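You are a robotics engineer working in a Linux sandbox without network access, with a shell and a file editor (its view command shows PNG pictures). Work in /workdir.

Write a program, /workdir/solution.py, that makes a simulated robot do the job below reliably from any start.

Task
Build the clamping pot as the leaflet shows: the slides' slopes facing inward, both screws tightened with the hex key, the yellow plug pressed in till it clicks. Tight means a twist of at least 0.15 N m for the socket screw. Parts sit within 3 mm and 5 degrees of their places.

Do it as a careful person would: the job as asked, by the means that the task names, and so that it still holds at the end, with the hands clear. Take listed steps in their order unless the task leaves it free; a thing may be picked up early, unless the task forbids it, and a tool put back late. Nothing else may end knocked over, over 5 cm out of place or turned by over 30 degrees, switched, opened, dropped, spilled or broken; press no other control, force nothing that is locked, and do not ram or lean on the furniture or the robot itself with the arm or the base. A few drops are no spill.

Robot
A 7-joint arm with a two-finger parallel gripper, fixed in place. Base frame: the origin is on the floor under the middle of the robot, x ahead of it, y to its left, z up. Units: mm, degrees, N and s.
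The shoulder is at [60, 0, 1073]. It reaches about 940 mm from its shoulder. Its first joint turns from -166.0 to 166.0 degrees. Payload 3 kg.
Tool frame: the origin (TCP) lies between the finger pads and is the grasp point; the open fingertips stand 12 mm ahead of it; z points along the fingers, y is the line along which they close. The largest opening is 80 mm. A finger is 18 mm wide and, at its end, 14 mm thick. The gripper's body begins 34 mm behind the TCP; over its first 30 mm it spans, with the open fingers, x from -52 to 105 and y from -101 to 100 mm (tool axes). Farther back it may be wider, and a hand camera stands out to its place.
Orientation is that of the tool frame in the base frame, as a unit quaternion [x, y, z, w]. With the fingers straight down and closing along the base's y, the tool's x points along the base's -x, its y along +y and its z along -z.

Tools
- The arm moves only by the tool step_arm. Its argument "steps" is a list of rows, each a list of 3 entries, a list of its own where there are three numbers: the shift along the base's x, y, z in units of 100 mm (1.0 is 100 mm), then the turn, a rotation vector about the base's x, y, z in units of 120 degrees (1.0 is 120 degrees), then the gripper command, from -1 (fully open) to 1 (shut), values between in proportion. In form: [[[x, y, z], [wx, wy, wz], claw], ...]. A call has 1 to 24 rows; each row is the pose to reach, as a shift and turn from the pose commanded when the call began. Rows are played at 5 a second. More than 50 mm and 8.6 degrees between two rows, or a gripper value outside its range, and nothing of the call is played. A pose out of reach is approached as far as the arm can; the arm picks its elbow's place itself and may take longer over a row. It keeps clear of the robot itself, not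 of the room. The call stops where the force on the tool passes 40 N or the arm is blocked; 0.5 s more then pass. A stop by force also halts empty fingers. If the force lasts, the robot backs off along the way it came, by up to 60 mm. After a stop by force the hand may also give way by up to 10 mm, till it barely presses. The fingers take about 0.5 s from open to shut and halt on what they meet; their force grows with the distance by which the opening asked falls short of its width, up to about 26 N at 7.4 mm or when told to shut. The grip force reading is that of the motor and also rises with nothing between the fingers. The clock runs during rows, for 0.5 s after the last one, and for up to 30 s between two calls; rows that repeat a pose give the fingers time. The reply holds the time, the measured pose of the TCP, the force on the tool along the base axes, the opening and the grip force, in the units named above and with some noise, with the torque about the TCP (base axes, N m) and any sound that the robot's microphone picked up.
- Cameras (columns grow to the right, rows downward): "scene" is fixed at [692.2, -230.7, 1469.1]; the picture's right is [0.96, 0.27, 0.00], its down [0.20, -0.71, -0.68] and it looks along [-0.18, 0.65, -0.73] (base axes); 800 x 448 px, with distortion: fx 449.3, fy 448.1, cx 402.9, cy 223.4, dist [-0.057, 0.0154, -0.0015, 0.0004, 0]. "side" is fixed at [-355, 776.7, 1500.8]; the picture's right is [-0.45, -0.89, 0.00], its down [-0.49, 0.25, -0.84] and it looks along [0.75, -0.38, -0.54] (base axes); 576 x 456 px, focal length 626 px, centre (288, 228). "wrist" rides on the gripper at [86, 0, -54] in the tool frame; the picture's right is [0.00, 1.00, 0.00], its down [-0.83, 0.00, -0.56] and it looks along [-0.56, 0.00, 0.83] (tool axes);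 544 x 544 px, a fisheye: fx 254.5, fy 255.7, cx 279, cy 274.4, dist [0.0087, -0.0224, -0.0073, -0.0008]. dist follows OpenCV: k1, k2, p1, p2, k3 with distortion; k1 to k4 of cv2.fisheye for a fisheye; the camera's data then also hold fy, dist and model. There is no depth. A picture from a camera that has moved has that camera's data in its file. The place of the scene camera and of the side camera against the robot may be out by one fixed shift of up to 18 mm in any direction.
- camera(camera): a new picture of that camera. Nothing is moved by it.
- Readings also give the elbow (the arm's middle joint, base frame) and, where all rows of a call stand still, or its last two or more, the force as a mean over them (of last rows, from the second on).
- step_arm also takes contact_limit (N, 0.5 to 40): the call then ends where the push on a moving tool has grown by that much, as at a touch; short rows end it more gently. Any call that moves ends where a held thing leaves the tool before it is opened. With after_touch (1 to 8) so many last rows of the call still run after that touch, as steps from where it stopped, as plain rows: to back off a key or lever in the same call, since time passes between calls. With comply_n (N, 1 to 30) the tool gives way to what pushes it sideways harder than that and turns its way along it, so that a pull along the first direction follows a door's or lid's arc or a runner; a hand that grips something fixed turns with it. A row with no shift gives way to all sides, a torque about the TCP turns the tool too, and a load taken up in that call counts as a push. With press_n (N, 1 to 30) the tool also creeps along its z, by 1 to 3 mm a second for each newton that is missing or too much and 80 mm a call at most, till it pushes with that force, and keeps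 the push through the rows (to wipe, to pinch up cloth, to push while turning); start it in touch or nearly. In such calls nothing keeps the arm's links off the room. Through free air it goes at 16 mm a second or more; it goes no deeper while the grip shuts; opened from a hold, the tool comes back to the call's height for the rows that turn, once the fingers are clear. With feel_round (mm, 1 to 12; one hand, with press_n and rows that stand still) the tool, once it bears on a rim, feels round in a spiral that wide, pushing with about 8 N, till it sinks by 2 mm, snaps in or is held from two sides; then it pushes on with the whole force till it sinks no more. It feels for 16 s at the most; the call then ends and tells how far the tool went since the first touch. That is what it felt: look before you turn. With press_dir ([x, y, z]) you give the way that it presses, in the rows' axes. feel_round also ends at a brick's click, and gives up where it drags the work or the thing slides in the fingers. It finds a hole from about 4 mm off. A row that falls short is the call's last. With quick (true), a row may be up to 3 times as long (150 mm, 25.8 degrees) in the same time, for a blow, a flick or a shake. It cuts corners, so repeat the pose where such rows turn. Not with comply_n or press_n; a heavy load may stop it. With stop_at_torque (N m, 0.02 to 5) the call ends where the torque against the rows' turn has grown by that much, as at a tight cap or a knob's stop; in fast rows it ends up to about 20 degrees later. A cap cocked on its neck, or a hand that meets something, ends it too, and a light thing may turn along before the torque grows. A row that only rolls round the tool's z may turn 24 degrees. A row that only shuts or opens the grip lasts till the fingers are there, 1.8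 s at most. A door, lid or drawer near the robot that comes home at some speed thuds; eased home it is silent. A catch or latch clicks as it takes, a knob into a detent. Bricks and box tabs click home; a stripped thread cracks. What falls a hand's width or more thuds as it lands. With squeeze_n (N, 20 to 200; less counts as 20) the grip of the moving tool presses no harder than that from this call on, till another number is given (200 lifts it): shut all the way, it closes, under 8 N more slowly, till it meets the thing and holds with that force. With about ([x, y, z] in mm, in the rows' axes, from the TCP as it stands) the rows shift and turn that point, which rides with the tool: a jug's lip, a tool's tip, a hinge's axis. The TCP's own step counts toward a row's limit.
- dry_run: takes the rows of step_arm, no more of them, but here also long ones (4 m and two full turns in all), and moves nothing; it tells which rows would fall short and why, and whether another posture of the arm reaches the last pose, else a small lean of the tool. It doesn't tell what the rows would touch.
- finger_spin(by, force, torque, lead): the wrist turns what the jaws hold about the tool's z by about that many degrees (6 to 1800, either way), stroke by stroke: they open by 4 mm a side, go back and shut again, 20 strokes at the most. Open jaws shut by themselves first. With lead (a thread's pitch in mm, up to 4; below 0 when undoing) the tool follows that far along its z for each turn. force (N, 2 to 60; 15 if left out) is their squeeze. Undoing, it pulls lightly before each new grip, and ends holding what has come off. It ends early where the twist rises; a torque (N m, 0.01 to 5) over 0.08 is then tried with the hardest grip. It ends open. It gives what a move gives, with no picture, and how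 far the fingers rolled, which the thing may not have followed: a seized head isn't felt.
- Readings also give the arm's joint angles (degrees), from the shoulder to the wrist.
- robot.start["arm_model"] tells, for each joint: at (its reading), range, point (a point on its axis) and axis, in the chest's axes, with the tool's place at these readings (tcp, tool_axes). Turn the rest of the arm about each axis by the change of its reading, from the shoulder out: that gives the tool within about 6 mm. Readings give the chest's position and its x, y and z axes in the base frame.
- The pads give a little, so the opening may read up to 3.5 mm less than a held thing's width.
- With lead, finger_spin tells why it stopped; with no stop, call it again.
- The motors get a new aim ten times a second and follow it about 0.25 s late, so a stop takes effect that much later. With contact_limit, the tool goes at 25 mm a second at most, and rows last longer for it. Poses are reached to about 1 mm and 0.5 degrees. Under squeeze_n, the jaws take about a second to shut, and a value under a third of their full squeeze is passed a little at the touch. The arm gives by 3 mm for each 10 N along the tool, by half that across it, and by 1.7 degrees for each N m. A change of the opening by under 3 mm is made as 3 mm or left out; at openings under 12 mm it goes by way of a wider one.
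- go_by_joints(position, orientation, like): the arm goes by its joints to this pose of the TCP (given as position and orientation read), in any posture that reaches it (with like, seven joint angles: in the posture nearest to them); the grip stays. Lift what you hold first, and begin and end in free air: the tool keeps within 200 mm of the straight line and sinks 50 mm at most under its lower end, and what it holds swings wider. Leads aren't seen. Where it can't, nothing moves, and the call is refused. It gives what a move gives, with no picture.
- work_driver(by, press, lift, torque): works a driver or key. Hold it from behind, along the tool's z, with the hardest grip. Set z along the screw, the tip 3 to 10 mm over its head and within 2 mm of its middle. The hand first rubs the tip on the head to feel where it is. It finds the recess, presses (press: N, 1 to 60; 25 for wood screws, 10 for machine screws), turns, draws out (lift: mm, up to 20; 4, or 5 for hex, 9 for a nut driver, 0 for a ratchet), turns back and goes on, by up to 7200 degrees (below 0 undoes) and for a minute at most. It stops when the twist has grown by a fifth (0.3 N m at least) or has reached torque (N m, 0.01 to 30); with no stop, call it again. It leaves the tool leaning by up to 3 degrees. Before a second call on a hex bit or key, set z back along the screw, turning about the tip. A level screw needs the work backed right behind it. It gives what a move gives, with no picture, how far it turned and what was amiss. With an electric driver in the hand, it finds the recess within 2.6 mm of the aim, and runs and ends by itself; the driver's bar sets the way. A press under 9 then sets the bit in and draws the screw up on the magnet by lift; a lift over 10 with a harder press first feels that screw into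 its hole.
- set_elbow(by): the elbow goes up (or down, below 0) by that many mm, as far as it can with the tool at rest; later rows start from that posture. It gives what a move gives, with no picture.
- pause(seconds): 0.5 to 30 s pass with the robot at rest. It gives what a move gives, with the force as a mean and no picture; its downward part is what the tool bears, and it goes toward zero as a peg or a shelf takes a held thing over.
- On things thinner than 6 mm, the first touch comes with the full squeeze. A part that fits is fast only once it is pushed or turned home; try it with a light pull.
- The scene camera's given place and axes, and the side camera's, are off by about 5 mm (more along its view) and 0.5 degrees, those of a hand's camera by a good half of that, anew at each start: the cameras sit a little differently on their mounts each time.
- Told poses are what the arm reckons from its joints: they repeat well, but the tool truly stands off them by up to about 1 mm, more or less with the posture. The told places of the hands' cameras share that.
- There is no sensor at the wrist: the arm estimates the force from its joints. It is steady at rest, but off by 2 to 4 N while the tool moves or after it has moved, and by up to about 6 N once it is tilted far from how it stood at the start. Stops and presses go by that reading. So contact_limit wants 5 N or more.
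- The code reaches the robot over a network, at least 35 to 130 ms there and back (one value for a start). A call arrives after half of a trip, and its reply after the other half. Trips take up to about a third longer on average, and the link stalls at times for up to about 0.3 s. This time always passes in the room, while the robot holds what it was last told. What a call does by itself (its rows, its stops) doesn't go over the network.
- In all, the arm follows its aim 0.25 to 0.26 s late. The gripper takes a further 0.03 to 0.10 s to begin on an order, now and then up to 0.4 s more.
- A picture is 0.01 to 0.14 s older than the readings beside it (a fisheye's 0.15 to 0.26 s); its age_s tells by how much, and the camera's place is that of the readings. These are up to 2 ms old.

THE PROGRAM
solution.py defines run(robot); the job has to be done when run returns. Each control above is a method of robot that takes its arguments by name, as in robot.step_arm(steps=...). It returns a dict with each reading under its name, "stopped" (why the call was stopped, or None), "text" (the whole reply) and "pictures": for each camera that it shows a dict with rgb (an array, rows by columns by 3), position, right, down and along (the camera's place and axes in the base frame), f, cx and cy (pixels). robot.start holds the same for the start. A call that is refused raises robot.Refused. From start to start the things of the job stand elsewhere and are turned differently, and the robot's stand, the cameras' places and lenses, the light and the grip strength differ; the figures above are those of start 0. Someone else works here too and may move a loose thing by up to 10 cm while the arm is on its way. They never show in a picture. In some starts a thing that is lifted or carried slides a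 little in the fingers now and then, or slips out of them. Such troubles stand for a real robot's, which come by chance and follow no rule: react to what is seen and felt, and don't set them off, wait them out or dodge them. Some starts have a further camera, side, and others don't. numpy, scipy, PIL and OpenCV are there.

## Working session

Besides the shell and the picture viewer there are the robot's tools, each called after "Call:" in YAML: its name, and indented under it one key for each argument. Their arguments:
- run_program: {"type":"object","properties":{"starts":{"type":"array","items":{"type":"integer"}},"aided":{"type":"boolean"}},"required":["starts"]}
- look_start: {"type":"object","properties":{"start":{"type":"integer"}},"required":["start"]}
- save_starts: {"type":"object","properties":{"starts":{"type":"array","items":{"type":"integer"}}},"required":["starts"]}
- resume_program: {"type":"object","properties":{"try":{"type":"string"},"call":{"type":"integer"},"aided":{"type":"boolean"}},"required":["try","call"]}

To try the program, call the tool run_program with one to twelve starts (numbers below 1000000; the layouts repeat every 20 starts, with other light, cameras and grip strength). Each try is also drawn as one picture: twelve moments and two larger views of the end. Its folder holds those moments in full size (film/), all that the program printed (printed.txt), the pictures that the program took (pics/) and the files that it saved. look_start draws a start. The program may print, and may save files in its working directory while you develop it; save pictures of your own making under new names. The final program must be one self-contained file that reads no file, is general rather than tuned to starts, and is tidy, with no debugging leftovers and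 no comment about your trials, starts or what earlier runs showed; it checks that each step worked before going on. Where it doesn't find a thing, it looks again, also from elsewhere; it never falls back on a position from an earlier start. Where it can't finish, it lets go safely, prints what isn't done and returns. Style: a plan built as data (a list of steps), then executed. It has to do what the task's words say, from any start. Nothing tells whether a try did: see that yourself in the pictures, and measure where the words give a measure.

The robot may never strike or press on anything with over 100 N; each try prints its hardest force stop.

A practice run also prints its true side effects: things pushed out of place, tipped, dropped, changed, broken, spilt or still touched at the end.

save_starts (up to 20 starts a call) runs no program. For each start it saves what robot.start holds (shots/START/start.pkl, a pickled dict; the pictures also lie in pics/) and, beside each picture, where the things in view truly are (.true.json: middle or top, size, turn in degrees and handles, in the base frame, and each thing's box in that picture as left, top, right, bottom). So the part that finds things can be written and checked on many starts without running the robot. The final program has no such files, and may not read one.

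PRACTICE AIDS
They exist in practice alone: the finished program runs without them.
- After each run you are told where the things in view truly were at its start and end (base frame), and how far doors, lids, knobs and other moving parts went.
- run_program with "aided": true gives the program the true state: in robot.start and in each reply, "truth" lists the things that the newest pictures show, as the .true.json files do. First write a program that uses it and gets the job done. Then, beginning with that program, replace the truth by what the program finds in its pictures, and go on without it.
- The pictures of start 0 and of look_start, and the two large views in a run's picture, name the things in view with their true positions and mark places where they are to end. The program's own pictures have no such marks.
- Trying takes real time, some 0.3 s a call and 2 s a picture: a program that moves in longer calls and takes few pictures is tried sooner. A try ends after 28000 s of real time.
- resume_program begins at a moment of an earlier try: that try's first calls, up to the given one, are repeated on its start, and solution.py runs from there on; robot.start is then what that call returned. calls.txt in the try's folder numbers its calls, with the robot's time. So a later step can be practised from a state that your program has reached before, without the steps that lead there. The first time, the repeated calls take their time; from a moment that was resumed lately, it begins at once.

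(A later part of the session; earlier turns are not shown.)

```bash
cd /workdir; head -c 29000 src/80_job.py
```

```text
# ---------------------------------------------------------------- building the pot

@dataclass
class Fitting:
    """Where the parts of one kind go, and how they get there."""
    kind: Kind
    seats: list             # their poses in the axes of the base
    lead: list              # the offsets from the seat (outward, up) that they pass; at the last one they are let go
    most_lean: float        # of the tool as it brings them
    slack: float            # how far short of each offset they may stop
    feel: float = 3.0       # how far round they are felt into their hole if they stop sooner
    base: str = "housing"


HEAD_TOP, TIGHT_TIP, PLUG_TOP = 32.0, 25.5, 43.5        # above the housing: a loose screw, the key in a tight one, the plug


def outward(seat):
    return level(heading(seat[:3, 3]))


class Job(Bench):
    """The steps of the job."""

    def __init__(self, robot):
        super().__init__(robot)
        self.upset = False      # whether the hand has yet to be freed after a mishap
        self.taken = None       # the move by which the load was taken
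        self.width = None       # the opening as the fingers closed on it
        self.tight = []
        self.clicked = False
        self.key_yaw, self.key_as_found = None, False

    # ------------------------------------------------------------ taking and letting go

    def choose(self, kind, moves_of):
        """A part of that kind that is really there, and a move for it that the arm can make."""
        def urgency(part):
            return np.linalg.norm((part.middle - self.housing[:3, 3])[:2]) > 80, self.doubt(part), part.rest

        for listed in sorted(self.listed(kind), key=urgency):
            self.loose.remove(listed)
            part = self.confirm(listed)
            if not self.credible(part):
                self.letdowns.append(listed)
                break
            self.loose.insert(0, part)
            moves = iter(moves_of(part))
            tried = list(itertools.islice(moves, 2 * self.doubt(part)))
            for move in itertools.chain(itertools.islice(moves, 12), tried):
                end = move.goal @ inverse(move.held)
                if self.arm.reaches(shifted(move.tool, move.way[-1]), move.tool, shifted(end, 40 * Z), end):
                    return part, move
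            self.letdowns.append(part)
        self.known = False
        raise Mishap(f"no {kind.name} could be taken")

    def close_on(self, part, move):
        def fail(reason):
            self.letdowns.append(part)
            raise Mishap(f"{reason} the {part.kind.name}")

        arm = self.arm
        arm.grip(move.opening)
        self.travel(shifted(move.tool, move.way[-1]))
        seen = settle(part.kind, part.pose, [arm.look()], self.things(part), (0.7, 0.7, 0.1, 0.1, 0.1, 1))
        if seen.score < 0.2 and not self.doubt(part):
            self.known = False
            fail("the camera lost sight of")
        tool = shifted(move.tool, (seen.middle - part.middle).clip(-1.5, 1.5) * (seen.score > POSSIBLE))
        way = [shifted(tool, shift) for shift in move.way]
        if not arm.creep(*way[-2::-1], tool):
            if np.linalg.norm(arm.pose[:3, 3] - tool[:3, 3]) > 2.5:
                arm.move(*(pose for pose in way if pose[2, 3] > arm.pose[2, 3]), step=15)
                fail("the fingers met something beside")
            arm.move(shifted(arm.pose, 0.6 * Z))
        arm.grip(0)
        if abs(arm.opening + 1 - move.width) > 2.5:
            self.known = arm.opening > 3
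            arm.grip(move.opening)
            arm.move(*way, step=15)
            fail("the fingers did not close on")
        self.loose.remove(part)
        self.taken = replace(move, tool=tool, held=shifted(move.held, carry(inverse(arm.pose), tool[:3, 3]) * (1, 0, 1)))
        self.load, self.width, self.searches, arm.heard = Thing(part.kind, self.taken.held), arm.opening, 0, ""

    def take(self, part, move):
        self.close_on(part, move)
        self.arm.move(*(shifted(self.taken.tool, shift) for shift in move.way), step=15)
        self.check_grip()

    def holding(self):
        return self.load is not None and self.arm.opening > self.width - 3 and "left the tool" not in self.arm.text

    def check_grip(self):
        if not self.holding():
            raise Mishap(f"the {self.load.kind.name} slipped out")

    def lead_in(self, poses, slack, feel):
        """Creeps through the poses with the load, going on from wherever it touches. Returns whether it came to the last."""
        arm = self.arm
        arm.move(poses[0], step=8, settle=2)
        offset = (poses[0] - arm.pose)[:3, 3].clip(-1, 1) * (np.linalg.norm(arm.force) < 6)
        for pose in poses[1:]:
            self.check_grip()
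            arm.creep(shifted(pose, offset))
            if feel and self.holding() and arm.pose[2, 3] > pose[2, 3] + slack:
                arm.play([arm.aim] * 4, press_n=9, feel_round=feel, press_dir=[0, 0, -1])
            self.check_grip()
            if arm.pose[2, 3] > pose[2, 3] + slack:
                return False
            if arm.stopped:
                offset = (arm.pose - pose)[:3, 3] * (1, 1, 0)
        return True

    def let_go(self):
        """Opens the fingers a little and draws them up. Returns the part as it was when they opened."""
        arm = self.arm
        part, self.load = Thing(self.load.kind, arm.pose @ self.load.pose), None
        if arm.force[2] > 6:
            arm.move(arm.pose)
        arm.grip(self.width + 1 + RELEASE)
        arm.move(shifted(arm.aim, 45 * Z), step=15)
        return part

    def put_back(self):
        """Returns the load to where it was taken. The key is turned across, so that it leaves the plug free."""
        move, kind = self.taken, self.load.kind
        if kind is KINDS["key"] and stands(Thing(kind, move.tool @ move.held)):
            self.check_key()
            tray, grip = self.fixtures["tray"].pose, inverse(self.load.pose)
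            self.insert(KEY_BACK, min(KEY_BACK.seats, key=lambda seat: strain(tray @ seat @ grip)))
        else:
            self.travel(shifted(move.tool, move.way[-1]))
            self.lead_in([shifted(move.tool, shift) for shift in (*move.way[::-1], 0.5 * Z)], 9, 4 * bool(kind.nests))
        self.loose.insert(0, self.let_go())

    def recover(self):
        """Gets the hand into the open, and puts back what it still holds."""
        arm, dropped = self.arm, self.load and not self.holding()
        arm.move(shifted(arm.aim, Z * max(10, BENCH_GUESS + 110 - arm.aim[2, 3])), step=15)
        if dropped or self.load and not self.holding():
            self.load, self.known = None, False
        if self.load:
            self.put_back()
            self.letdowns.append(self.loose[0])
        self.upset = False

    def withdraw(self):
        """Leaves whatever is still in the fingers on what is under it, and lifts the hand clear."""
        arm = self.arm
        if self.holding():
            arm.creep(shifted(arm.aim, Z * (BENCH_GUESS - arm.aim[2, 3])))
            self.let_go()
        arm.move(shifted(arm.aim, Z * max(0, BENCH_GUESS + 250 - arm.aim[2, 3])))

    # ------------------------------------------------------------ fitting parts

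    def see(self, name, view):
        """The housing's or the tray's pose as the view shows it, which takes out the error of the arm's present posture."""
        fixture = self.fixtures[name]
        shape = COVER if name == "housing" and self.count(KINDS["cover"]) else fixture.shape
        hiders = [thing for thing in (*self.built(), *self.loose) if thing.shape is not shape]
        hiders.append(Thing(self.load.kind, view.tool @ self.load.pose))
        for spread, windows in (((1, 1, 0.5, 0.1, 0.1, 0.4), (3, 2, 1.5)), ((5, 5, 0.5, 0.1, 0.1, 3), (12, 8, 5, 3, 2, 1.5))):
            pose, agree = fit(shape, fixture.pose, [view], spread, windows, hiders)
            if agree > 0.35:
                if np.linalg.norm(change_between(fixture.pose, pose)) > 2:
                    fixture.pose = pose
                return pose
        self.known = False
        raise Mishap(f"the {name} is not where it stood")

    def insert(self, fitting, seat):
        """Carries the load to a seat and leads it in."""
        def path(base):
            return [base @ shifted(seat, away * outward(seat) + up * Z) @ inverse(self.load.pose) for away, up in fitting.lead]

        self.travel(shifted(path(self.fixtures[fitting.base].pose)[0], 8 * Z))
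        self.check_grip()
        if not self.lead_in(path(self.see(fitting.base, self.arm.look())), fitting.slack, fitting.feel):
            raise Mishap(f"the {fitting.kind.name} did not go in")

    def bring(self, fitting, seats):
        """Brings a part into one of the seats and returns that seat, or puts it down where it can be held better."""
        kind, drop, base = fitting.kind, fitting.lead[-1][1] * Z, self.fixtures[fitting.base].pose

        def moves_of(part):
            planner = Planner(self.things(part))
            goals = [shifted(base @ seat, drop) for seat in seats]
            return planner.choices(part, goals, fitting.most_lean, planner.free_places(self.housing))

        part, move = self.choose(kind, moves_of)
        self.take(part, move)
        if move.settled is not None:
            tool = move.goal @ inverse(self.load.pose)
            self.travel(shifted(tool, 25 * Z))
            self.lead_in([shifted(tool, 12 * Z), tool], np.inf, 0)
            self.let_go()
            self.loose.insert(0, Thing(kind, move.settled))
            return None
        seat = inverse(base) @ shifted(move.goal, -drop)
        self.insert(fitting, seat)
        self.let_go()
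        return seat

    def fit_part(self, fitting):
        """Fits one part, and looks whether it is in its seat."""
        kind = fitting.kind
        seats = [seat for seat in fitting.seats if not any(alike(Thing(kind, seat), part, 5, 180) for part in self.fitted if part.kind is kind)]
        if (seat := self.bring(fitting, seats)) is None:
            return
        meant, self.known = Thing(kind, self.housing @ seat), False
        views = self.look_closely(meant)
        seen = examine(settle(kind, meant.pose, views, self.things(), (1.5, 1.5, 1.5, 4, 4, 4)), views, self.things())
        self.known = seen.score > 0.15
        if not self.known or not alike(seen, meant, 2.8, 8):
            self.loose.insert(0, seen)
            raise Mishap(f"the {kind.name} is not in its seat")
        self.fitted.append(Thing(kind, seat))

    # ------------------------------------------------------------ the key and the plug

    def key_moves(self, key):
        """Moves that take a standing key by its handle, from straight above, and turn it to the way it first stood."""
        if not stands(key):
            return []
        handle, yaw, held = carry(key.pose, KEY_GRIP * Z), heading(key.pose[:, 0]), pose_of(KEY_GRIP * Z, DOWN)
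        self.key_yaw = yaw if self.key_yaw is None else self.key_yaw
        pairs = [[pose_of(handle, tool_turn(yaw + flip + twist)) for twist in (0, wrap(self.key_yaw - yaw, 180))] for flip in (0, 180)]
        pairs.sort(key=lambda pair: (len(between(*pair)), max(map(strain, pair))))
        return [Move(start, [(KEY_DEPTH + 20) * Z], 40, 18.5, held, end @ held) for start, end in pairs]

    def fallen_keys(self):
        return [key for key in self.listed(KINDS["key"]) if not stands(key)]

    def key_is_out(self):
        """Whether the key is in the hand, or lies where it may yet be picked up."""
        return self.load is not None and self.load.kind is KINDS["key"] or any(self.doubt(key) < 3 for key in self.fallen_keys())

    def stand_key_up(self):
        if (seat := self.bring(KEY_UP, KEY_UP.seats)) is not None:
            self.loose.append(Thing(KINDS["key"], self.fixtures["tray"].pose @ seat))

    def see_key(self, view):
        """Finds by its black tip how far the key has swung in the fingers, and returns that angle."""
        def match(swung):
            pose = view.tool @ pose_of(rotation=turn(Y * swung)) @ self.taken.held
            points, pixels, _, normals = outline(view, KEY_TIP, pose, (), True)
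            steps = sample(view.mask("black"), pixels - 1.5 * normals) - sample(view.mask("black"), pixels + 1.5 * normals)
            end, *sides = (steps[abs(points[:, 2] - height) < half] for height, half in ((0, 1), (5, 3), (13, 5)))
            return end.sum() / max(6, len(end)) * min(ramp(side.sum() / max(6, len(side)), 0.05, 0.25) for side in sides)

        swung = max(np.arange(-12, 12.1, 0.2), key=match)
        swung *= match(swung) > 0.15
        self.load = Thing(self.load.kind, pose_of(rotation=turn(Y * swung)) @ self.taken.held)
        return swung

    def key_over(self, tip, yaw):
        """The tool pose that has the key's tip at that point."""
        return pose_of(tip - tool_turn(yaw) @ self.load.pose[:3, 3], tool_turn(yaw))

    def check_key(self):
        """Looks at the key's tip with bare cover behind it. Returns the view, and how far the key has swung."""
        yaw = heading(self.housing[:3, 3] - SHOULDER) + 45
        yaw += wrap(heading(self.housing[:, 0]) - yaw, 90)
        self.travel(self.key_over(self.housing[:3, 3] + 26 * level(yaw) + (COVER_DISC + 35) * Z, yaw))
        self.check_grip()
        view = self.arm.look()
        return view, self.see_key(view)

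    def set_key(self, hole):
        """Brings the key's tip a little over a screw's head."""
        view, swung = self.check_key()
        if abs(swung) > 1.8:
            raise Mishap("the key has swung in the fingers")
        tip = carry(self.see("housing", view), (*hole, HEAD_TOP + 6))
        above = self.key_over(tip, heading(self.housing[:3, 3] - SHOULDER) + 45)
        self.arm.move(shifted(above, 10 * Z), above, step=6, settle=2)
        self.check_grip()

    def draw_key(self, rise):
        """Lifts the key out of the socket. If it sticks, the twist that is left in it is eased."""
        arm = self.arm
        above = arm.aim[:3, 3] + rise * Z
        for limit in (12, 12, 16, 25):
            if arm.move(pose_of(above, arm.aim[:3, :3]), step=2, contact_limit=limit):
                return
            arm.move(nudged(arm.pose, np.array([0, 0, -0.5, 0, 0, 1.5])))
        raise Mishap("the key sticks in the screw")

    def tighten(self):
        """Tightens one screw, once the key is in the hand."""
        if self.fallen_keys():
            return self.stand_key_up()
        if not self.load:
            return self.take(*self.choose(KINDS["key"], self.key_moves))
        arm, hole, misses = self.arm, SCREW_HOLES[len(self.tight)], 0
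        for _ in range(8):
            self.set_key(hole)
            arm.read(arm.robot.work_driver(by=3600, press=10, lift=5, torque=0.6))
            arm.lose_aim()
            tip, why = carry(inverse(self.housing) @ arm.pose, self.load.pose[:3, 3])[2], arm.stopped or ""
            self.check_grip()
            self.draw_key(max(4, HEAD_TOP + 10 - tip))
            if ("twist" in why or "torque" in why) and tip < TIGHT_TIP:
                return self.tight.append(hole)
            misses = misses + 1 if why else 0
            if misses == 3:
                break
        raise Mishap("the key did not get the screw tight")

    def return_key(self):
        return self.put_back() if self.load else self.stand_key_up()

    def restore_key(self):
        """Twists the key in its holder till it is seen to stand as it did at first."""
        if self.fallen_keys():
            return self.stand_key_up()
        key, move = self.choose(KINDS["key"], self.key_moves)
        self.key_as_found = abs(wrap(heading(key.pose[:, 0]) - self.key_yaw, 180)) < 10
        if not self.key_as_found:
            self.close_on(key, move)
            self.arm.move(pose_of(self.arm.aim[:3, 3], (move.goal @ inverse(move.held))[:3, :3]), settle=2)
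            self.loose.append(self.let_go())

    def press_plug(self):
        arm, centre = self.arm, self.housing[:3, 3]
        tool = pose_of(centre + Z * (PLUG_TOP + 12), tool_turn(heading(centre - SHOULDER)))
        arm.grip(16)
        self.travel(shifted(tool, 12 * Z))
        arm.creep(shifted(tool, Z))
        for force in (24, 30):
            arm.play([arm.aim] * 12, press_n=force)
            self.clicked = "snap" in arm.heard or "click" in arm.heard
            if self.clicked:
                break
        arm.move(shifted(arm.aim, 30 * Z), step=10, settle=2)
        if not self.clicked:
            raise Mishap("the plug did not click")
```

```bash
cd /workdir; sed -n 122,200p src/20_shapes.py; cat lib.py devrun.py ed.py
```

```text
    points = box(*(np.linspace(min(ends), max(ends), int(np.ptp(ends)) + 1) for ends in (xs, ys, zs)))
    return points[np.any([solid.gaps(points).max(1) < 0 for solid in shape.solids], axis=0)]


def turns(step, flip_at=None):
    """The poses in which a round part looks the same; with flip_at, also upside down about that height."""
    flips = [np.eye(4)] + ([] if flip_at is None else [pose_of(2 * flip_at * Z, turn(180 * Y))])
    return [upright((0, 0, 0), yaw) @ flip for yaw in range(0, 360, step) for flip in flips]


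@dataclass
class Pinch:
    """Two opposite sides by which a part can be held, and the points midway between them that the pads can cover."""
    axis: np.ndarray
    width: float
    patch: np.ndarray


@dataclass(eq=False)
class Kind:
    name: str
    shape: Shape
    colour: str = None
    count: int = 1
    rests: list = ()        # the ways it can lie, the handiest first: what points down, and what turn it takes to look the same
    nests: list = ()        # its poses in the tray's holes
    pinches: list = ()
    twins: list = (np.eye(4),)
    tips: list = ()         # how far off a rest it may be let go, and still drop into it
    sill: float = 0.0       # how high above its underside the fingertips have to stay
    crisp: bool = True      # whether it has sharp edges to fit, or only a coloured outline
    greens: list = ()       # points of it that are green
    painted: Shape = None   # the part of it that has the colour, if that is not the whole
    shaft: Shape = None     # the black rest of it, which stands out square to its x

    def __post_init__(self):
        self.painted = self.painted or self.shape
        corners = self.painted.corners
        self.middle = (corners.min(0) + corners.max(0)) / 2
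        self.radius = np.linalg.norm(corners - self.middle, axis=1).max()
        self.grain = np.degrees(4 / self.radius)        # the least turn that is worth telling apart

    def resting(self, down, place=(0, 0, 0), yaw=0.0):
        """Its pose when it lies with that direction down and its middle over the place."""
        rotation = turn(Z * yaw) @ swing(np.array(down, float), -Z)
        lowest = (self.shape.corners @ rotation[2]).min()
        return pose_of(place - (rotation @ self.middle) * (1, 1, 0) - Z * lowest, rotation)


@dataclass(eq=False)
class Thing:
    kind: Kind
    pose: np.ndarray
    score: float = 1.0      # how well it matched the pictures

    @property
    def shape(self):
        return self.kind.shape

    @property
    def middle(self):
        return carry(self.pose, self.kind.middle)

    @property
    def corners(self):
        return carry(self.pose, self.shape.corners)

    @property
    def rest(self):
        """The number of the rest that it is nearest to."""
        downs = np.array([-(self.pose @ twin)[2, :3] for twin in self.kind.twins])
        return int(np.argmax([(downs @ unit(down)).max() for down, _ in self.kind.rests] or [0]))


STANDING = (-Z, 0)
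KINDS = {kind.name: kind for kind in (
    Kind("bench", Shape().body(box((-2000, 2000), (-2000, 2000), (-30, 0)))),
    Kind("other job", Shape().body(box((0, 600), (-400, 400), (0, 90)))),
    Kind("key's room", Shape().body(drum(40, 60, 88) + (*KEY_HOLDER, 0))),
import re,copy,glob,pickle,json,sys,time
for _f in sorted(glob.glob('/workdir/src/*.py')): exec(compile(open(_f).read(),_f,'exec'))
np.set_printoptions(precision=2,suppress=True,linewidth=200)
sys.path.insert(0,'/workdir')
from mont import mont
def draw(view,items,scale=2,crop=None,gain=1.4,things=(),outline=False):
    im=cv2.resize(np.clip(view.image[...,::-1]*gain,0,255).astype(np.uint8),None,fx=scale,fy=scale,interpolation=cv2.INTER_CUBIC)
    for shape,pose in items:
        P,_=shape.edges_from(carry(inverse(pose),view.eye),outline)
        P=carry(pose,P)
        P=P[view.shows(P,things)]
        for u in (view.project(P)+.5)*scale-.5: cv2.circle(im,(int(round(u[0])),int(round(u[1]))),1 if scale>1.2 else 0,(255,0,255),-1)
    if crop is not None:
        c=(view.project(np.array(crop[0],float))*scale).astype(int); r=int(crop[1]*scale)
        im=cv2.copyMakeBorder(im,r,r,r,r,0)[max(c[1],0):c[1]+2*r,max(c[0],0):c[0]+2*r]
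    return np.ascontiguousarray(im)
TRUTHS={int(k):v for k,v in json.load(open('/workdir/truths.json')).items()}
def true(s,name): return [t for t in TRUTHS[s%20] if name in t['name']]
def load(s):
    d=pickle.load(open(glob.glob(f'/workdir/runs/00[56]_start{s}/views.pkl')[0],'rb'))
    return [View(v['pic'],v['tool'],v['w'],d['mount']) for v in d['views']],d
def runviews(run):
    d=pickle.load(open(glob.glob(f'/workdir/runs/{run}*/views.pkl')[0],'rb'))
    V=[View(v['pic'],v['tool'],v['w'],d['mount']) for v in d['views']]
    for v,e in zip(V,d['views']): v.tag=e['tag']
    return V,d
def tcpcrop(v,size=320,r=95,items=(),z=8): return cv2.resize(draw(v,items,scale=4,crop=(carry(v.tool,Z*z),r),gain=1.4),(size,size),interpolation=cv2.INTER_AREA)
def survey(s):
    d=pickle.load(open(glob.glob(f'/workdir/runs/01[56]_start{s%20+20}/views.pkl')[0],'rb'))
    V=[View(v['pic'],v['tool'],v['w'],d['mount']) for v in d['views']]
    return V,{k:Thing(KINDS[k],p) for k,p in d['fixtures'].items()}
def dataset(run):
    d=pickle.load(open(glob.glob(f'/workdir/runs/{run}/views.pkl')[0],'rb'))
    V=[View(v['pic'],v['tool'],v['w'],d['mount']) for v in d['views']]
    for v,e in zip(V,d['views']): v.tag=e['tag']
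    b=Bench.__new__(Bench); b.arm=Arm.__new__(Arm); b.arm.mount=d['mount']; b.fitted=[]; b.load=None
    b.fixtures={k:Thing(KINDS[k],p) for k,p in d['fixtures'].items()}; b.views=[v for v in V[1:] if v.tag=='scan']
    b.loose=[Thing(KINDS[n],p,sc) for n,p,sc in d.get('loose',[])]
    return b,V
def log(run):
    d=pickle.load(open(glob.glob(f'/workdir/runs/{run}/log.pkl')[0],'rb')); files=sorted(glob.glob(f'/workdir/runs/{run}/pics/*_wrist.png'),key=lambda f:int(f.split('/')[-1].split('_')[0]))[1:]
    class L(list):
        def __getitem__(s,i):
            if isinstance(i,slice): return [s[k] for k in range(*i.indices(len(s)))]
            e=list.__getitem__(s,i)
            if 'view' not in e:
                p=dict(e['pic'],rgb=cv2.imdecode(e['pic']['jpg'],1) if 'jpg' in e['pic'] else cv2.imread(files[i])[...,::-1].copy()); v=View(p,e['tool'],e['w'],d['mount']); v.e=e; v.tag=e['tag']; e['view']=v
            return e['view']
    V=L(d['views']); V.raw=d['views']; return V
def bench_at(v):
    e=v.e; b=Job.__new__(Job); b.arm=Arm.__new__(Arm); b.arm.mount=inverse(v.tool)@v.pose; b.arm.first_picture=dict(e['pic'],rgb=v.image); b.arm.pose=b.arm.aim=v.tool; b.arm.opening=e['w']
    b.fixtures={k:Thing(KINDS[k],p) for k,p in e['fixtures'].items()}; b.loose=[Thing(KINDS[n],p,sc) for n,p,sc in e['loose']]
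    b.fitted=[Thing(KINDS[n],p) for n,p in e['fitted']]; b.load=e['load'] and Thing(KINDS[e['load'][0]],e['load'][1]); return b
def tr(v,name): return [(x['centre'],x['tilt'],x['yaw']) for x in v.e.get('truth',[]) if name in x['name']]
# dev wrapper: logs key numbers to dev.txt and view data to log.pkl; solution.py = exec of this file
exec(open('/workdir/lib.py').read())
import traceback,builtins
LOG=[]; _run=run; T0=time.time(); J=[None]; OUT=open('dev.txt','w'); TR=[]; NC=[0]
def P(*a): builtins.print(f'[{J[0].arm.reply["t"]:.0f} c{NC[0]} #{len(LOG)}]',*a,flush=True,file=OUT)
def print(*a):
    P('>>',*a)
    if not a[0].startswith('Done'): builtins.print(*a)
def r1(x): return np.round(x,1).tolist()
def tru(t):
    c=[x for x in TR if t.kind.name in x['name']]
    return min(c,key=lambda x:np.linalg.norm(x['centre']-t.middle)) if c else None
def _look(a):
    r=a.robot.camera(camera='wrist'); p=r['pictures']['wrist']; j=J[0]
    fr=sys._getframe(1); names=[]
    while fr and len(names)<6:
        if fr.f_code.co_name!='g': names.append(fr.f_code.co_name)
        fr=fr.f_back
    TR[:]=r.get('truth') or []
    if j.load and TR:
        t=Thing(j.load.kind,a.pose@j.load.pose); x=tru(t)
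        if x: P('  held',t.kind.name,'true-believed(tool)',r1((np.array(x['centre'])-t.middle)@a.pose[:3,:3]),'tilt',x['tilt'],'%.0f'%angle_between(t.pose[:3,2],Z),'w',a.opening)
    LOG.append(dict(truth=list(TR),pic={k:v for k,v in p.items() if k!='rgb'},tool=a.pose,w=a.opening,tag='/'.join(names),call=NC[0],load=j.load and (j.load.kind.name,j.load.pose),
        fixtures={k:t.pose for k,t in j.fixtures.items()},loose=[(t.kind.name,t.pose,t.score) for t in j.loose],fitted=[(t.kind.name,t.pose) for t in j.fitted]))
    return View(p,a.pose,a.opening,a.mount)
Arm.look=_look
def wrap_(cls,name,after):
    f=getattr(cls,name)
    def g(self,*a,**k):
        r=f(self,*a,**k); after(self,r,*a); return r
    setattr(cls,name,g)
    for s in PLAN:
        if s.action is f: s.action=g
_init=Bench.__init__
import os
RES=json.load(open('/workdir/resume.json')) if os.path.exists('/workdir/resume.json') else None
def init(self,robot):
    if RES: robot.start={**robot.start,'pictures':robot.camera(camera='wrist')['pictures']}
    _init(self,robot); J[0]=self
_jinit=Job.__init__
def jinit(j,robot):
    _jinit(j,robot)
    if RES:
        d=pickle.load(open(f'/workdir/runs/{RES["run"]}/log.pkl','rb')); e=d['views'][RES['view']]; j.arm.mount=d['mount']
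        j.fixtures={k:Thing(KINDS[k],p) for k,p in e['fixtures'].items()}; j.loose=[Thing(KINDS[n],p,sc) for n,p,sc in e['loose']]
        j.fitted=[Thing(KINDS[n],p) for n,p in e['fitted']]; exec(RES.get('code',''))
Job.__init__=jinit
Bench.__init__=init
def inH(p): return carry(inverse(J[0].housing),p)
def tl(p): return '%.0f/%.0f'%(np.degrees(np.arcsin(p[2,0])),np.degrees(np.arcsin(p[2,1])))
wrap_(Bench,'survey',lambda j,r:P('survey',len(j.fixtures),' '.join(f'{t.kind.name[:3]}{t.rest}:{t.score*100:.0f}' for t in j.loose)))
wrap_(Bench,'confirm',lambda j,r,p:P('confirm',p.kind.name,r1(p.middle),r.rest,'%.2f'%r.score,r1(r.middle-p.middle),'lean %.0f'%angle_between(r.pose[:3,2],Z),tru(r) and r1(tru(r)['centre']-r.middle)))
wrap_(Job,'choose',lambda j,r,*a:P('move',tl(r[1].tool),'->',tl(r[1].goal@inverse(r[1].held)),'w',r[1].width,r1(r[1].opening),'cost %.1f'%r[1].cost,'stage' if r[1].settled is not None else '', 'ways',len(r[1].way)))
wrap_(Job,'close_on',lambda j,r,p,m:P('took w',j.width,j.arm.opening,r1(j.load.pose[:3,3]-m.held[:3,3])))
wrap_(Job,'see_key',lambda j,r,v:P('  key swing',r1(r)))
wrap_(Job,'put_back',lambda j,r:P('put back'))
_settle=settle
def settle(kind,pose,views,things,spread=FLAT):
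    r=_settle(kind,pose,views,things,spread); n=sys._getframe(1).f_code.co_name
    if n in('close_on','fit_part'):
        c=change_between(pose,r.pose); c[:3]=r.middle-carry(pose,kind.middle); R=J[0].arm.pose[:3,:3] if n=='close_on' else J[0].housing[:3,:3]
        P('  ',n,kind.name,'%.2f'%r.score,r1(c[:3]@R),np.round(c[3:]@R).tolist(),n!='close_on' and tru(r) and ('true',r1((tru(r)['centre']-carry(pose,kind.middle))@R),tru(r)['tilt']))
    return r
_examine=examine
def examine(part,views,things):
    r=_examine(part,views,things)
    if r is not part: P('   examine: other pose %.2f>%.2f'%(r.score,part.score),r1(r.middle-part.middle),'lean %.0f'%angle_between(r.pose[:3,2],Z))
    return r
_fit=fit
def fit(shape,pose,views,*a,**k):
    r=_fit(shape,pose,views,*a,**k); n=sys._getframe(1).f_code.co_name
    if n=='see': P('  ',n,'%.2f'%r[1],r1(change_between(pose,r[0])))
    return r
_read=Arm.read
def read(a,reply):
    _read(a,reply)
    if 'turned' in a.text: open('driver.txt','a').write(a.text+'\n----\n')
    if J[0] and sys._getframe(1).f_code.co_name=='raise_elbow': P('  elbow',reply['joint angles'])
    elif J[0] and (a.stopped or re.search('heard|out of reach|turned|first touch',a.text)):
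        j=J[0]; P('  STOP',(a.stopped or '')[:60],'|',' '.join(l[:120] for l in a.text.split('\n') if re.search('heard|out of reach|turned|first touch|amiss|recess|slip',l)),'F',r1(a.force),'w',a.opening,'at',r1(inH((a.pose@j.load.pose if j.load else a.pose)[:3,3])) if j.fixtures else '')
Arm.read=read
_let=Job.let_go
def let_go(j):
    p=j.arm.pose@j.load.pose; P('let go at',r1(inH(p[:3,3])),'F',r1(j.arm.force),'w',j.arm.opening); return _let(j)
Job.let_go=let_go
class Counted:
    def __init__(s,r): s.r=r; s.start=r.start; s.Refused=r.Refused
    def __getattr__(s,n):
        f=getattr(s.r,n)
        def call(**k): NC[0]+=1; return f(**k)
        return call
def run(robot):
    try: _run(Counted(robot))
    except BaseException: P(traceback.format_exc()); raise
    finally:
        P('END cpu %.0f wall %.0f'%(time.process_time(),time.time()-T0))
        pickle.dump(dict(views=LOG,mount=J[0].arm.mount),open('log.pkl','wb'))
def sub(f,a,b,n=1):
    f=f if '.' in f else __import__('glob').glob(f'/workdir/src/{f}*')[0]
    s=open(f).read(); assert s.count(a)>=1,(f,a); open(f,'w').write(s.replace(a,b) if n==0 else s.replace(a,b,n))
def cut(f,a,b,new):
    f=f if '.' in f else __import__('glob').glob(f'/workdir/src/{f}*')[0]
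    s=open(f).read(); i=s.index(a); j=s.index(b,i) if b else len(s); open(f,'w').write(s[:i]+new+s[j:])
```

```bash
cd /workdir; tail -60 runs/024_start110/dev.txt | cut -c1-220; echo ------; grep -n -i "mishap\|slip" runs/024_start95/printed.txt | head
```

```text
[1192 c790 #284]   STOP  | out of reach, approached as far as the arm can: row 2 (row 2: joint 6, 7 at its end (1 is at the shoulder); short by 14. F [-0.5, -0.7, 0.4] w 80.0 at [147.7, -258.1, 55.8]
[1192 c791 #285] confirm key [724.6, 195.3, 836.5] 0 0.71 [-3.4, -3.0, 0.1] lean 0 None
[1192 c791 #285] survey 6 plu0:48 key0:71
[1192 c791 #285] >> Done: find the parts.
[1193 c792 #285]   STOP  | out of reach, approached as far as the arm can: row 2 (row 2: joint 6, 7 at its end (1 is at the shoulder); short by 22. F [-1.0, 0.2, 0.2] w 80.0 at [149.0, -254.9, 55.8]
[1194 c794 #286]   STOP  | out of reach, approached as far as the arm can: row 2 (row 2: joint 6, 7 at its end (1 is at the shoulder); short by 25. F [-1.4, -0.5, 0.1] w 80.0 at [150.2, -254.7, 55.8]
[1195 c796 #287]   STOP  | out of reach, approached as far as the arm can: row 2 (row 2: joint 6, 7 at its end (1 is at the shoulder); short by 14. F [-0.9, -0.4, -0.4] w 80.0 at [150.5, -253.2, 55.7]
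[1195 c797 #288] confirm key [721.2, 192.3, 836.6] 0 0.88 [0.5, 0.6, 0.5] lean 1 None
[1195 c799 #288] >> Mishap: no key could be taken.
[1197 c800 #288] >> Done: free the hand.
[1200 c801 #288]   STOP  | out of reach, approached as far as the arm can: row 2 (row 2: joint 6, 7 at its end (1 is at the shoulder); short by 10. F [-2.1, 0.0, -0.6] w 80.0 at [150.5, -255.2, 63.7]
[1201 c803 #289]   STOP  | out of reach, approached as far as the arm can: row 2 (row 2: joint 6, 7 at its end (1 is at the shoulder); short by 11. F [-1.3, -0.5, -0.2] w 80.0 at [152.9, -246.8, 65.5]
[1202 c805 #290]   STOP  | out of reach, approached as far as the arm can: row 4 (row 4: joint 6, 7 at its end (1 is at the shoulder); short by 8.0 F [-0.2, -0.6, -0.6] w 80.0 at [156.1, -217.2, 68.8]
[1206 c807 #291]   STOP  | out of reach, approached as far as the arm can: row 16 (row 16: joint 5, 6 at its end (1 is at the shoulder); short by 6 F [-0.9, -0.9, -0.6] w 80.0 at [56.8, -117.4, 107.5]
[1207 c809 #292]   STOP  | out of reach, approached as far as the arm can: row 2 (row 2: joint 5, 6 at its end (1 is at the shoulder); short by 10. F [-0.8, 0.1, -0.3] w 80.0 at [47.3, -116.2, 106.8]
[1216 c811 #293]   STOP  | out of reach, approached as far as the arm can: row 2 (row 2: joint 5, 6 at its end (1 is at the shoulder); short by 25. F [-0.3, -0.1, -0.3] w 80.0 at [51.1, -107.2, 102.1]
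[1217 c813 #294]   STOP  | out of reach, approached as far as the arm can: row 2 (row 2: joint 5, 6 at its end (1 is at the shoulder); short by 33. F [0.3, -2.3, -0.3] w 80.0 at [45.5, -99.1, 99.0]
[1218 c815 #295]   STOP  | out of reach, approached as far as the arm can: row 2 (row 2: joint 5, 6 at its end (1 is at the shoulder); short by 45. F [0.3, 0.0, -0.2] w 80.0 at [45.6, -100.1, 107.3]
[1219 c817 #296]   STOP  | out of reach, approached as far as the arm can: row 2 (row 2: joint 5, 6 at its end (1 is at the shoulder); short by 29. F [-1.5, -0.7, 0.4] w 80.0 at [47.3, -91.7, 104.4]
[1221 c819 #297]   STOP  | out of reach, approached as far as the arm can: row 7 (row 7: joint 5, 6 at its end (1 is at the shoulder); short by 9.0 F [1.1, -1.2, -0.8] w 80.0 at [-155.2, -240.6, 77.4]
[1223 c821 #298]   STOP  | out of reach, approached as far as the arm can: row 6 (row 6: joint 5, 6 at its end (1 is at the shoulder); short by 24. F [-0.7, -0.6, 0.0] w 80.0 at [-9.1, -293.2, 64.5]
[1224 c823 #299]   STOP  | out of reach, approached as far as the arm can: row 2 (row 2: joint 5, 6 at its end (1 is at the shoulder); short by 33. F [0.4, -1.2, 0.6] w 80.0 at [-12.2, -284.6, 62.7]
[1225 c825 #300]   STOP  | out of reach, approached as far as the arm can: row 1 (row 1: joint 5, 6 at its end (1 is at the shoulder); short by 40. F [0.1, -0.3, -0.8] w 80.0 at [-12.1, -285.6, 67.2]
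[1226 c827 #301]   STOP  | out of reach, approached as far as the arm can: row 2 (row 2: joint 5, 6 at its end (1 is at the shoulder); short by 32. F [-0.1, 0.0, 1.2] w 80.0 at [-17.4, -277.3, 66.0]
[1227 c829 #302]   STOP  | out of reach, approached as far as the arm can: row 1 (row 1: joint 5, 6 at its end (1 is at the shoulder); short by 38. F [1.2, 0.2, -0.6] w 80.0 at [-17.6, -278.7, 70.3]
[1228 c831 #303]   STOP  | out of reach, approached as far as the arm can: row 3 (row 3: joint 5, 6 at its end (1 is at the shoulder); short by 43. F [-0.3, -1.0, 0.5] w 80.0 at [23.7, -270.4, 68.2]
[1229 c833 #304]   STOP  | out of reach, approached as far as the arm can: row 3 (row 3: joint 5, 6 at its end (1 is at the shoulder); short by 45. F [0.1, -0.4, -0.7] w 80.0 at [67.4, -271.3, 64.9]
[1231 c835 #305]   STOP  | out of reach, approached as far as the arm can: row 2 (row 2: joint 5, 6 at its end (1 is at the shoulder); short by 6.0 F [0.8, -0.5, -0.7] w 80.0 at [74.6, -272.2, 64.1]
[1231 c837 #306]   STOP  | out of reach, approached as far as the arm can: row 1 (row 1: joint 5, 6 at its end (1 is at the shoulder); short by 40. F [0.3, -1.2, -0.6] w 80.0 at [73.7, -272.3, 68.5]
[1232 c839 #307]   STOP  | out of reach, approached as far as the arm can: row 2 (row 2: joint 5, 6 at its end (1 is at the shoulder); short by 10. F [0.3, -0.8, 1.7] w 80.0 at [67.6, -267.1, 66.7]
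[1234 c841 #308]   STOP  | out of reach, approached as far as the arm can: row 2 (row 2: joint 5, 6 at its end (1 is at the shoulder); short by 19. F [-1.4, -0.1, 1.3] w 80.0 at [72.6, -260.0, 64.7]
[1235 c843 #309]   STOP  | out of reach, approached as far as the arm can: row 5 (row 5: joint 5, 6 at its end (1 is at the shoulder); short by 13. F [-0.2, -0.4, 1.2] w 80.0 at [108.7, -269.0, 63.6]
[1236 c845 #310]   STOP  | out of reach, approached as far as the arm can: row 3 (row 3: joint 5, 6 at its end (1 is at the shoulder); short by 23. F [0.8, -1.8, -0.2] w 80.0 at [85.7, -275.1, 61.0]
[1238 c847 #311]   STOP  | out of reach, approached as far as the arm can: row 3 (row 3: joint 5, 6 at its end (1 is at the shoulder); short by 29. F [-0.1, -0.6, 0.2] w 80.0 at [114.8, -276.8, 60.2]
[1239 c849 #312]   STOP  | out of reach, approached as far as the arm can: row 2 (row 2: joint 5, 6 at its end (1 is at the shoulder); short by 7.0 F [0.2, -0.5, 0.0] w 80.0 at [107.0, -275.7, 58.6]
[1241 c851 #313]   STOP  | out of reach, approached as far as the arm can: row 8 (row 8: joint 5, 6 at its end (1 is at the shoulder); short by 15. F [-1.4, -0.8, -0.1] w 80.0 at [107.5, -196.3, 55.5]
[1242 c853 #314]   STOP  | out of reach, approached as far as the arm can: row 2 (row 2: joint 5, 6, 7 at its end (1 is at the shoulder); short by  F [0.3, -1.6, 1.6] w 80.0 at [104.9, -202.6, 54.6]
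[1243 c855 #315]   STOP  | out of reach, approached as far as the arm can: row 2 (row 2: joint 5, 6, 7 at its end (1 is at the shoulder); short by  F [-0.1, -1.6, 1.3] w 80.0 at [106.3, -203.1, 54.5]
[1244 c857 #316]   STOP  | out of reach, approached as far as the arm can: row 3 (row 3: joint 6, 7 at its end (1 is at the shoulder); short by 8.0 F [-0.6, -0.2, 0.1] w 80.0 at [66.0, -216.2, 54.3]
[1246 c859 #317]   STOP  | out of reach, approached as far as the arm can: row 2 (row 2: joint 6, 7 at its end (1 is at the shoulder); short by 12. F [-0.3, -0.1, -0.3] w 80.0 at [54.3, -216.4, 52.7]
[1246 c861 #318]   STOP  | out of reach, approached as far as the arm can: row 2 (row 2: joint 6, 7 at its end (1 is at the shoulder); short by 18. F [-0.2, 0.2, 0.3] w 80.0 at [46.7, -214.8, 52.1]
[1248 c863 #319]   STOP  | out of reach, approached as far as the arm can: row 2 (row 2: joint 6, 7 at its end (1 is at the shoulder); short by 26. F [-0.6, 0.1, -0.4] w 80.0 at [43.0, -212.1, 51.4]
[1249 c865 #320]   STOP  | out of reach, approached as far as the arm can: row 2 (row 2: joint 6, 7 at its end (1 is at the shoulder); short by 16. F [0.0, -1.0, 0.1] w 80.0 at [41.9, -210.8, 50.2]
[1250 c867 #321]   STOP  | out of reach, approached as far as the arm can: row 2 (row 2: joint 6, 7 at its end (1 is at the shoulder); short by 12. F [0.6, -1.2, 0.1] w 80.0 at [40.0, -209.1, 50.1]
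[1258 c869 #322]   STOP  | out of reach, approached as far as the arm can: row 2 (row 2: joint 6, 7 at its end (1 is at the shoulder); short by 16. F [-0.5, -1.0, -1.4] w 80.0 at [44.9, -207.1, 50.3]
[1259 c871 #323]   STOP  | out of reach, approached as far as the arm can: row 2 (row 2: joint 6, 7 at its end (1 is at the shoulder); short by 19. F [0.1, -2.2, 0.1] w 80.0 at [48.2, -206.3, 49.8]
[1260 c873 #324]   STOP  | out of reach, approached as far as the arm can: row 2 (row 2: joint 6, 7 at its end (1 is at the shoulder); short by 12. F [0.0, -1.1, -0.3] w 80.0 at [50.2, -206.0, 49.8]
[1260 c874 #325] confirm key [724.6, 194.9, 837.2] 0 0.84 [-6.2, -1.1, -0.1] lean 1 None
[1260 c874 #325] survey 6 plu0:91 key0:84
[1260 c874 #325] >> Done: find the parts.
[1261 c875 #325]   STOP  | out of reach, approached as far as the arm can: row 2 (row 2: joint 6, 7 at its end (1 is at the shoulder); short by 18. F [-0.3, -0.1, 0.6] w 80.0 at [54.1, -205.0, 50.5]
[1262 c877 #326]   STOP  | out of reach, approached as far as the arm can: row 2 (row 2: joint 6, 7 at its end (1 is at the shoulder); short by 18. F [-0.3, -0.8, 0.4] w 80.0 at [57.3, -204.1, 50.7]
[1263 c879 #327]   STOP  | out of reach, approached as far as the arm can: row 2 (row 2: joint 6, 7 at its end (1 is at the shoulder); short by 12. F [0.1, -0.5, -0.1] w 80.0 at [58.8, -203.2, 50.6]
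[1263 c880 #328] confirm key [718.4, 193.8, 837.0] 0 0.77 [1.5, -1.0, 0.1] lean 1 None
[1263 c882 #328] >> Mishap: no key could be taken.
[1265 c883 #328]   STOP  | out of reach, approached as far as the arm can: row 2 (row 2: joint 6, 7 at its end (1 is at the shoulder); short by 9.0 F [-0.4, 0.1, -1.0] w 80.0 at [59.2, -203.7, 57.2]
[1265 c883 #328] >> Done: free the hand.
[1265 c883 #328] >> Stopped: something is missing or out of reach. Not done: find the parts; tighten both screws with the hex key; put the plug into the cover; press the plug in till it clicks; leave the key as it stood.
[1267 c885 #328]   STOP  | out of reach, approached as far as the arm can: row 1 (row 1: joint 6, 7 at its end (1 is at the shoulder); short by 36. F [-1.4, -0.5, -1.4] w 80.0 at [59.7, -205.2, 65.6]
[1267 c885 #328] END cpu 166 wall 1576
------
1:Mishap: the spring is not in its seat.
2:Mishap: the spring slipped out.
3:Mishap: no spring could be taken.
4:Mishap: no spring could be taken.
5:Mishap: no spring could be taken.
6:Mishap: no spring could be taken.
7:Mishap: no spring could be taken.
8:Mishap: no spring could be taken.
```

```bash
cd /workdir; grep -n "out of reach\|elbow" runs/024_start110/dev.txt | head -8 | cut -c1-230; n=$(grep -n "out of reach" runs/024_start110/dev.txt | head -1 | cut -d: -f1); sed -n "$((n-25)),$((n+6))p" runs/024_start110/dev.txt | cut -c1-220; ls runs/024_start110; grep -c "out of reach" runs/02[24]_*/dev.txt | tr '\n' ' '
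```

```text
43:[338 c177 #57]   elbow [32.4, 24.8, 9.3, 131.5, 78.3, 19.1, -124.4]
44:[348 c182 #59]   elbow [61.6, 26.7, -17.4, 128.9, -16.0, 27.2, 108.4]
119:[756 c413 #124]   elbow [0.6, 27.9, 18.9, 133.1, -27.7, 14.9, -169.1]
134:[869 c468 #137]   elbow [73.0, 28.1, -27.5, 136.1, 3.9, 9.3, 48.8]
142:[908 c487 #140]   STOP  | out of reach, approached as far as the arm can: row 9 (row 9: joint 6, 7 at its end (1 is at the shoulder); short by 2.0 F [-0.4, 0.5, -0.2] w 80.0 at [35.5, -38.4, 76.7]
143:[909 c489 #141]   STOP  | out of reach, approached as far as the arm can: row 2 (row 2: joint 6, 7 at its end (1 is at the shoulder); short by 3.0 F [0.6, 0.0, -0.4] w 80.0 at [35.1, -39.5, 75.9]
144:[910 c491 #142]   STOP  | out of reach, approached as far as the arm can: row 2 (row 2: joint 6, 7 at its end (1 is at the shoulder); short by 2.0 F [1.2, -0.5, -0.2] w 80.0 at [35.4, -40.6, 74.8]
147:[912 c493 #143]   STOP  | out of reach, approached as far as the arm can: row 1 (row 1: joint 6, 7 at its end (1 is at the shoulder); short by 21. F [0.8, 0.4, -1.8] w 80.0 at [34.9, -42.2, 84.6]
[747 c409 #124]    close_on screw 0.70 [0.4, -0.4, 0.1] [-0.0, -0.0, 0.0] False
[753 c411 #124] took w 4.8 4.8 [-0.5, 0.0, 0.1]
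[756 c413 #124]   elbow [0.6, 27.9, 18.9, 133.1, -27.7, 14.9, -169.1]
[765 c416 #124] let go at [21.2, -129.8, -36.7] F [0.2, -1.4, 2.2] w 4.8
[778 c425 #127] confirm screw [500.5, 315.9, 744.9] 0 0.91 [-0.0, 1.2, -0.3] lean 82 [0.6, -0.2, 0.5]
[778 c426 #127] move -32/-0 -> 50/0 w 13 25.0 cost 5.8  ways 1
[788 c430 #128]    close_on screw 0.79 [0.0, -0.2, -0.0] [-0.0, -0.0, -0.0] False
[794 c432 #128] took w 11.8 11.8 [0.3, 0.0, 0.5]
[801 c435 #128]   held screw true-believed(tool) [0.2, 0.2, -1.0] tilt 0 0 w 11.8
[801 c435 #129]    see 0.77 [0.2, 0.1, 0.9, -0.1, -0.1, 0.2]
[805 c437 #129] let go at [-32.7, 32.7, 4.5] F [-2.4, -1.4, -2.8] w 11.8
[820 c446 #132]    fit_part screw 0.60 [0.6, 0.4, 0.6] [2.0, -3.0, 6.0] ('true', [0.6, -0.0, 0.9], 0)
[830 c450 #134] confirm screw [835.7, 229.2, 745.6] 0 0.80 [-0.4, -0.6, -1.0] lean 84 [-0.3, -0.6, 0.5]
[830 c451 #134] move 14/0 -> 4/-0 w 8 20.0 cost 2.5 stage ways 1
[839 c454 #135]    close_on screw 0.78 [-0.4, 0.3, -0.1] [0.0, -0.0, -1.0] False
[845 c456 #135] took w 5.0 5.0 [0.2, 0.0, -0.1]
[855 c460 #135] let go at [-12.6, -131.0, -40.4] F [0.6, -1.9, -0.1] w 5.0
[869 c468 #137]   elbow [73.0, 28.1, -27.5, 136.1, 3.9, 9.3, 48.8]
[872 c470 #138] confirm screw [460.5, 355.9, 744.9] 0 0.83 [0.7, 0.2, -0.0] lean 82 [0.8, -0.1, 0.2]
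[872 c471 #138] move 32/-0 -> -50/-0 w 13 25.0 cost 4.9  ways 1
[884 c475 #139]    close_on screw 0.80 [0.6, -0.3, 0.4] [0.0, 0.0, -1.0] False
[890 c477 #139] took w 11.7 11.7 [-0.2, 0.0, 0.2]
[897 c481 #139]   held screw true-believed(tool) [0.4, 0.4, -1.3] tilt 0 0 w 11.7
[897 c481 #140]    see 0.62 [-0.1, -0.3, 0.8, 0.0, -0.1, 0.0]
[902 c483 #140] let go at [32.7, -32.1, 3.5] F [-1.4, 0.5, 1.3] w 11.7
[908 c487 #140]   STOP  | out of reach, approached as far as the arm can: row 9 (row 9: joint 6, 7 at its end (1 is at the shoulder); short by 2.0 F [-0.4, 0.5, -0.2] w 80.0 at [35.5, -38.4, 76.7]
[909 c489 #141]   STOP  | out of reach, approached as far as the arm can: row 2 (row 2: joint 6, 7 at its end (1 is at the shoulder); short by 3.0 F [0.6, 0.0, -0.4] w 80.0 at [35.1, -39.5, 75.9]
[910 c491 #142]   STOP  | out of reach, approached as far as the arm can: row 2 (row 2: joint 6, 7 at its end (1 is at the shoulder); short by 2.0 F [1.2, -0.5, -0.2] w 80.0 at [35.4, -40.6, 74.8]
[910 c492 #143]    fit_part screw 0.61 [0.3, 0.5, 0.4] [1.0, -2.0, -3.0] ('true', [-0.6, -0.0, 0.8], 0)
[910 c492 #143] >> Done: put the screws into their holes.
[912 c493 #143]   STOP  | out of reach, approached as far as the arm can: row 1 (row 1: joint 6, 7 at its end (1 is at the shoulder); short by 21. F [0.8, 0.4, -1.8] w 80.0 at [34.9, -42.2, 84.6]
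[912 c495 #144]   STOP  | out of reach, approached as far as the arm can: row 2 (row 2: joint 6, 7 at its end (1 is at the shoulder); short by 15. F [1.4, -0.8, -0.9] w 80.0 at [38.5, -42.8, 84.4]
calls.txt
dev.txt
film
film.png
log.pkl
pics
printed.txt
solution.py
runs/022_start76/dev.txt:0 runs/022_start77/dev.txt:0 runs/022_start78/dev.txt:1 runs/022_start79/dev.txt:0 runs/022_start80/dev.txt:0 runs/022_start81/dev.txt:1 runs/022_start82/dev.txt:0 runs/022_start83/dev.txt:0 runs/022_start84/dev.txt:0 runs/022_start85/dev.txt:0 runs/022_start86/dev.txt:0 runs/022_start87/dev.txt:0 runs/024_start107/dev.txt:0 runs/024_start110/dev.txt:185 runs/024_start118/dev.txt:0 runs/024_start88/dev.txt:0 runs/024_start89/dev.txt:0 runs/024_start90/dev.txt:0 runs/024_start91/dev.txt:0 runs/024_start92/dev.txt:0 runs/024_start93/dev.txt:0 runs/024_start94/dev.txt:0 runs/024_start95/dev.txt:1 runs/024_start98/dev.txt:0 
```

```bash
cd /workdir; n=$(grep -n "not in its seat" runs/024_start95/dev.txt | head -1 | cut -d: -f1); sed -n "$((n-30)),$((n+22))p" runs/024_start95/dev.txt | cut -c1-220
```

```text
[376 c207 #68]    fit_part spring 0.84 [1.9, 0.9, -0.3] [1.0, 1.0, 1.0] ('true', [1.2, 1.0, 0.9], 90)
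[390 c214 #71] confirm spring [415.8, 736.0, 760.3] 0 0.62 [0.2, 0.1, 0.2] lean 90 [0.0, -0.1, -0.4]
[390 c215 #71] move -20/0 -> -5/-0 w 20.5 32.5 cost 1.4 stage ways 1
[400 c219 #72]    close_on spring 0.41 [-1.1, -0.3, 0.4] [0.0, -0.0, 0.0] False
[407 c221 #72] took w 19.8 19.8 [-0.9, 0.0, 0.0]
[415 c225 #72] let go at [1.0, -145.5, -34.7] F [-0.5, -0.3, 1.2] w 19.8
[429 c234 #75] confirm spring [341.3, 445.9, 748.0] 0 0.48 [0.1, 8.2, -0.2] lean 90 [-0.5, -0.1, 0.2]
[429 c235 #75] move -0/-0 -> 0/0 w 16 28.0 cost 1.5  ways 1
[439 c239 #76]    close_on spring 0.33 [0.3, -0.4, 0.0] [0.0, 0.0, 0.0] False
[445 c241 #76] took w 14.7 14.7 [0.1, 0.0, -0.1]
[450 c244 #76]   held spring true-believed(tool) [-0.7, -0.3, -0.6] tilt 90 90 w 14.7
[450 c244 #77]    see 0.82 [0.2, -0.4, 0.1, 0.1, 0.0, 0.0]
[456 c248 #77] let go at [47.1, 1.2, 4.2] F [2.1, -2.7, 1.6] w 14.7
[471 c257 #80]    fit_part spring 0.87 [-0.2, -0.1, -0.4] [0.0, -0.0, 1.0] ('true', [-0.6, 0.1, -0.2], 90)
[481 c263 #83] confirm spring [386.4, 695.7, 760.3] 0 0.63 [0.2, -0.2, -0.0] lean 90 [0.4, -0.5, -0.2]
[481 c264 #83] move 0/-0 -> 0/-0 w 16 28.0 cost 1.6  ways 1
[487 c267 #84]    close_on spring 0.68 [-0.1, 0.3, 0.0] [-0.0, 0.0, 1.0] False
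[493 c269 #84] took w 14.7 14.7 [-0.2, 0.0, 0.3]
[499 c272 #84]   held spring true-believed(tool) [0.2, -0.4, -0.1] tilt 90 90 w 14.7
[499 c272 #85]    see 0.79 [-0.1, 0.4, -0.0, 0.0, -0.0, 0.1]
[506 c276 #85] let go at [-0.8, 47.0, 4.0] F [2.8, 2.4, 1.8] w 14.7
[518 c285 #88]    fit_part spring 0.67 [0.3, -0.6, -0.5] [-0.0, -0.0, 0.0] ('true', [0.1, -1.2, -0.1], 90)
[527 c291 #91] confirm spring [356.9, 655.1, 760.3] 0 0.61 [0.7, -0.1, -0.1] lean 90 [0.4, -0.0, -0.2]
[527 c292 #91] move -0/-0 -> 0/-0 w 16 28.0 cost 1.4  ways 1
[534 c295 #92]    close_on spring 0.71 [-0.1, 0.4, 0.0] [0.0, 0.0, 0.0] False
[540 c297 #92] took w 14.7 14.7 [-0.2, 0.0, 0.0]
[545 c300 #92]   held spring true-believed(tool) [-0.3, -0.5, -0.5] tilt 90 90 w 14.7
[545 c300 #93]    see 0.78 [-0.5, -0.2, 0.2, 0.0, 0.0, 0.1]
[552 c304 #93] let go at [-0.2, -47.0, 3.2] F [0.1, -0.6, 0.3] w 14.7
[564 c313 #96]    fit_part spring 0.84 [-0.4, 3.0, -0.4] [-0.0, -0.0, 0.0] ('true', [-0.1, 1.4, -0.2], 90)
[564 c313 #96] >> Mishap: the spring is not in its seat.
[566 c314 #96] >> Done: free the hand.
[574 c320 #99] confirm spring [424.2, 502.1, 784.9] 0 0.87 [-0.1, -0.1, -0.0] lean 90 [-1.0, -1.0, 0.2]
[574 c321 #99] move 1/0 -> 0/0 w 20.5 47.5 cost 6.0 stage ways 1
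[599 c324 #100]    close_on spring 0.81 [-0.6, 1.0, -0.0] [-0.0, -0.0, -0.0] False
[605 c326 #100] took w 20.4 20.4 [4.7, 0.0, 1.2]
[607 c327 #100] >> Mishap: the spring slipped out.
[608 c328 #100] >> Done: free the hand.
[613 c330 #100]   STOP  | heard: thud F [0.3, 2.5, -1.0] w 80.1 at [169.4, 37.3, 125.6]
[676 c366 #118] survey 6 cov0:77 key0:75 plu0:91 scr0:82 scr2:80 pin0:74 pin0:57
[676 c366 #118] >> Done: find the parts.
[676 c366 #118] >> Mishap: no spring could be taken.
[688 c367 #118] >> Done: free the hand.
[763 c412 #140] survey 6 cov0:73 key0:62 plu0:93 scr0:83 scr2:70 pin0:59 pin0:54
[763 c412 #140] >> Done: find the parts.
[763 c412 #140] >> Mishap: no spring could be taken.
[778 c413 #140] >> Done: free the hand.
[864 c464 #165] survey 6 cov0:80 key0:60 plu0:89 scr0:78 scr2:69 pin0:59 pin0:57
[864 c464 #165] >> Done: find the parts.
[864 c464 #165] >> Mishap: no spring could be taken.
[882 c465 #165] >> Done: free the hand.
[979 c522 #193] survey 6 cov0:79 key0:72 plu0:87 scr2:81 scr0:74 pin0:57 pin0:48
[979 c522 #193] >> Done: find the parts.
```

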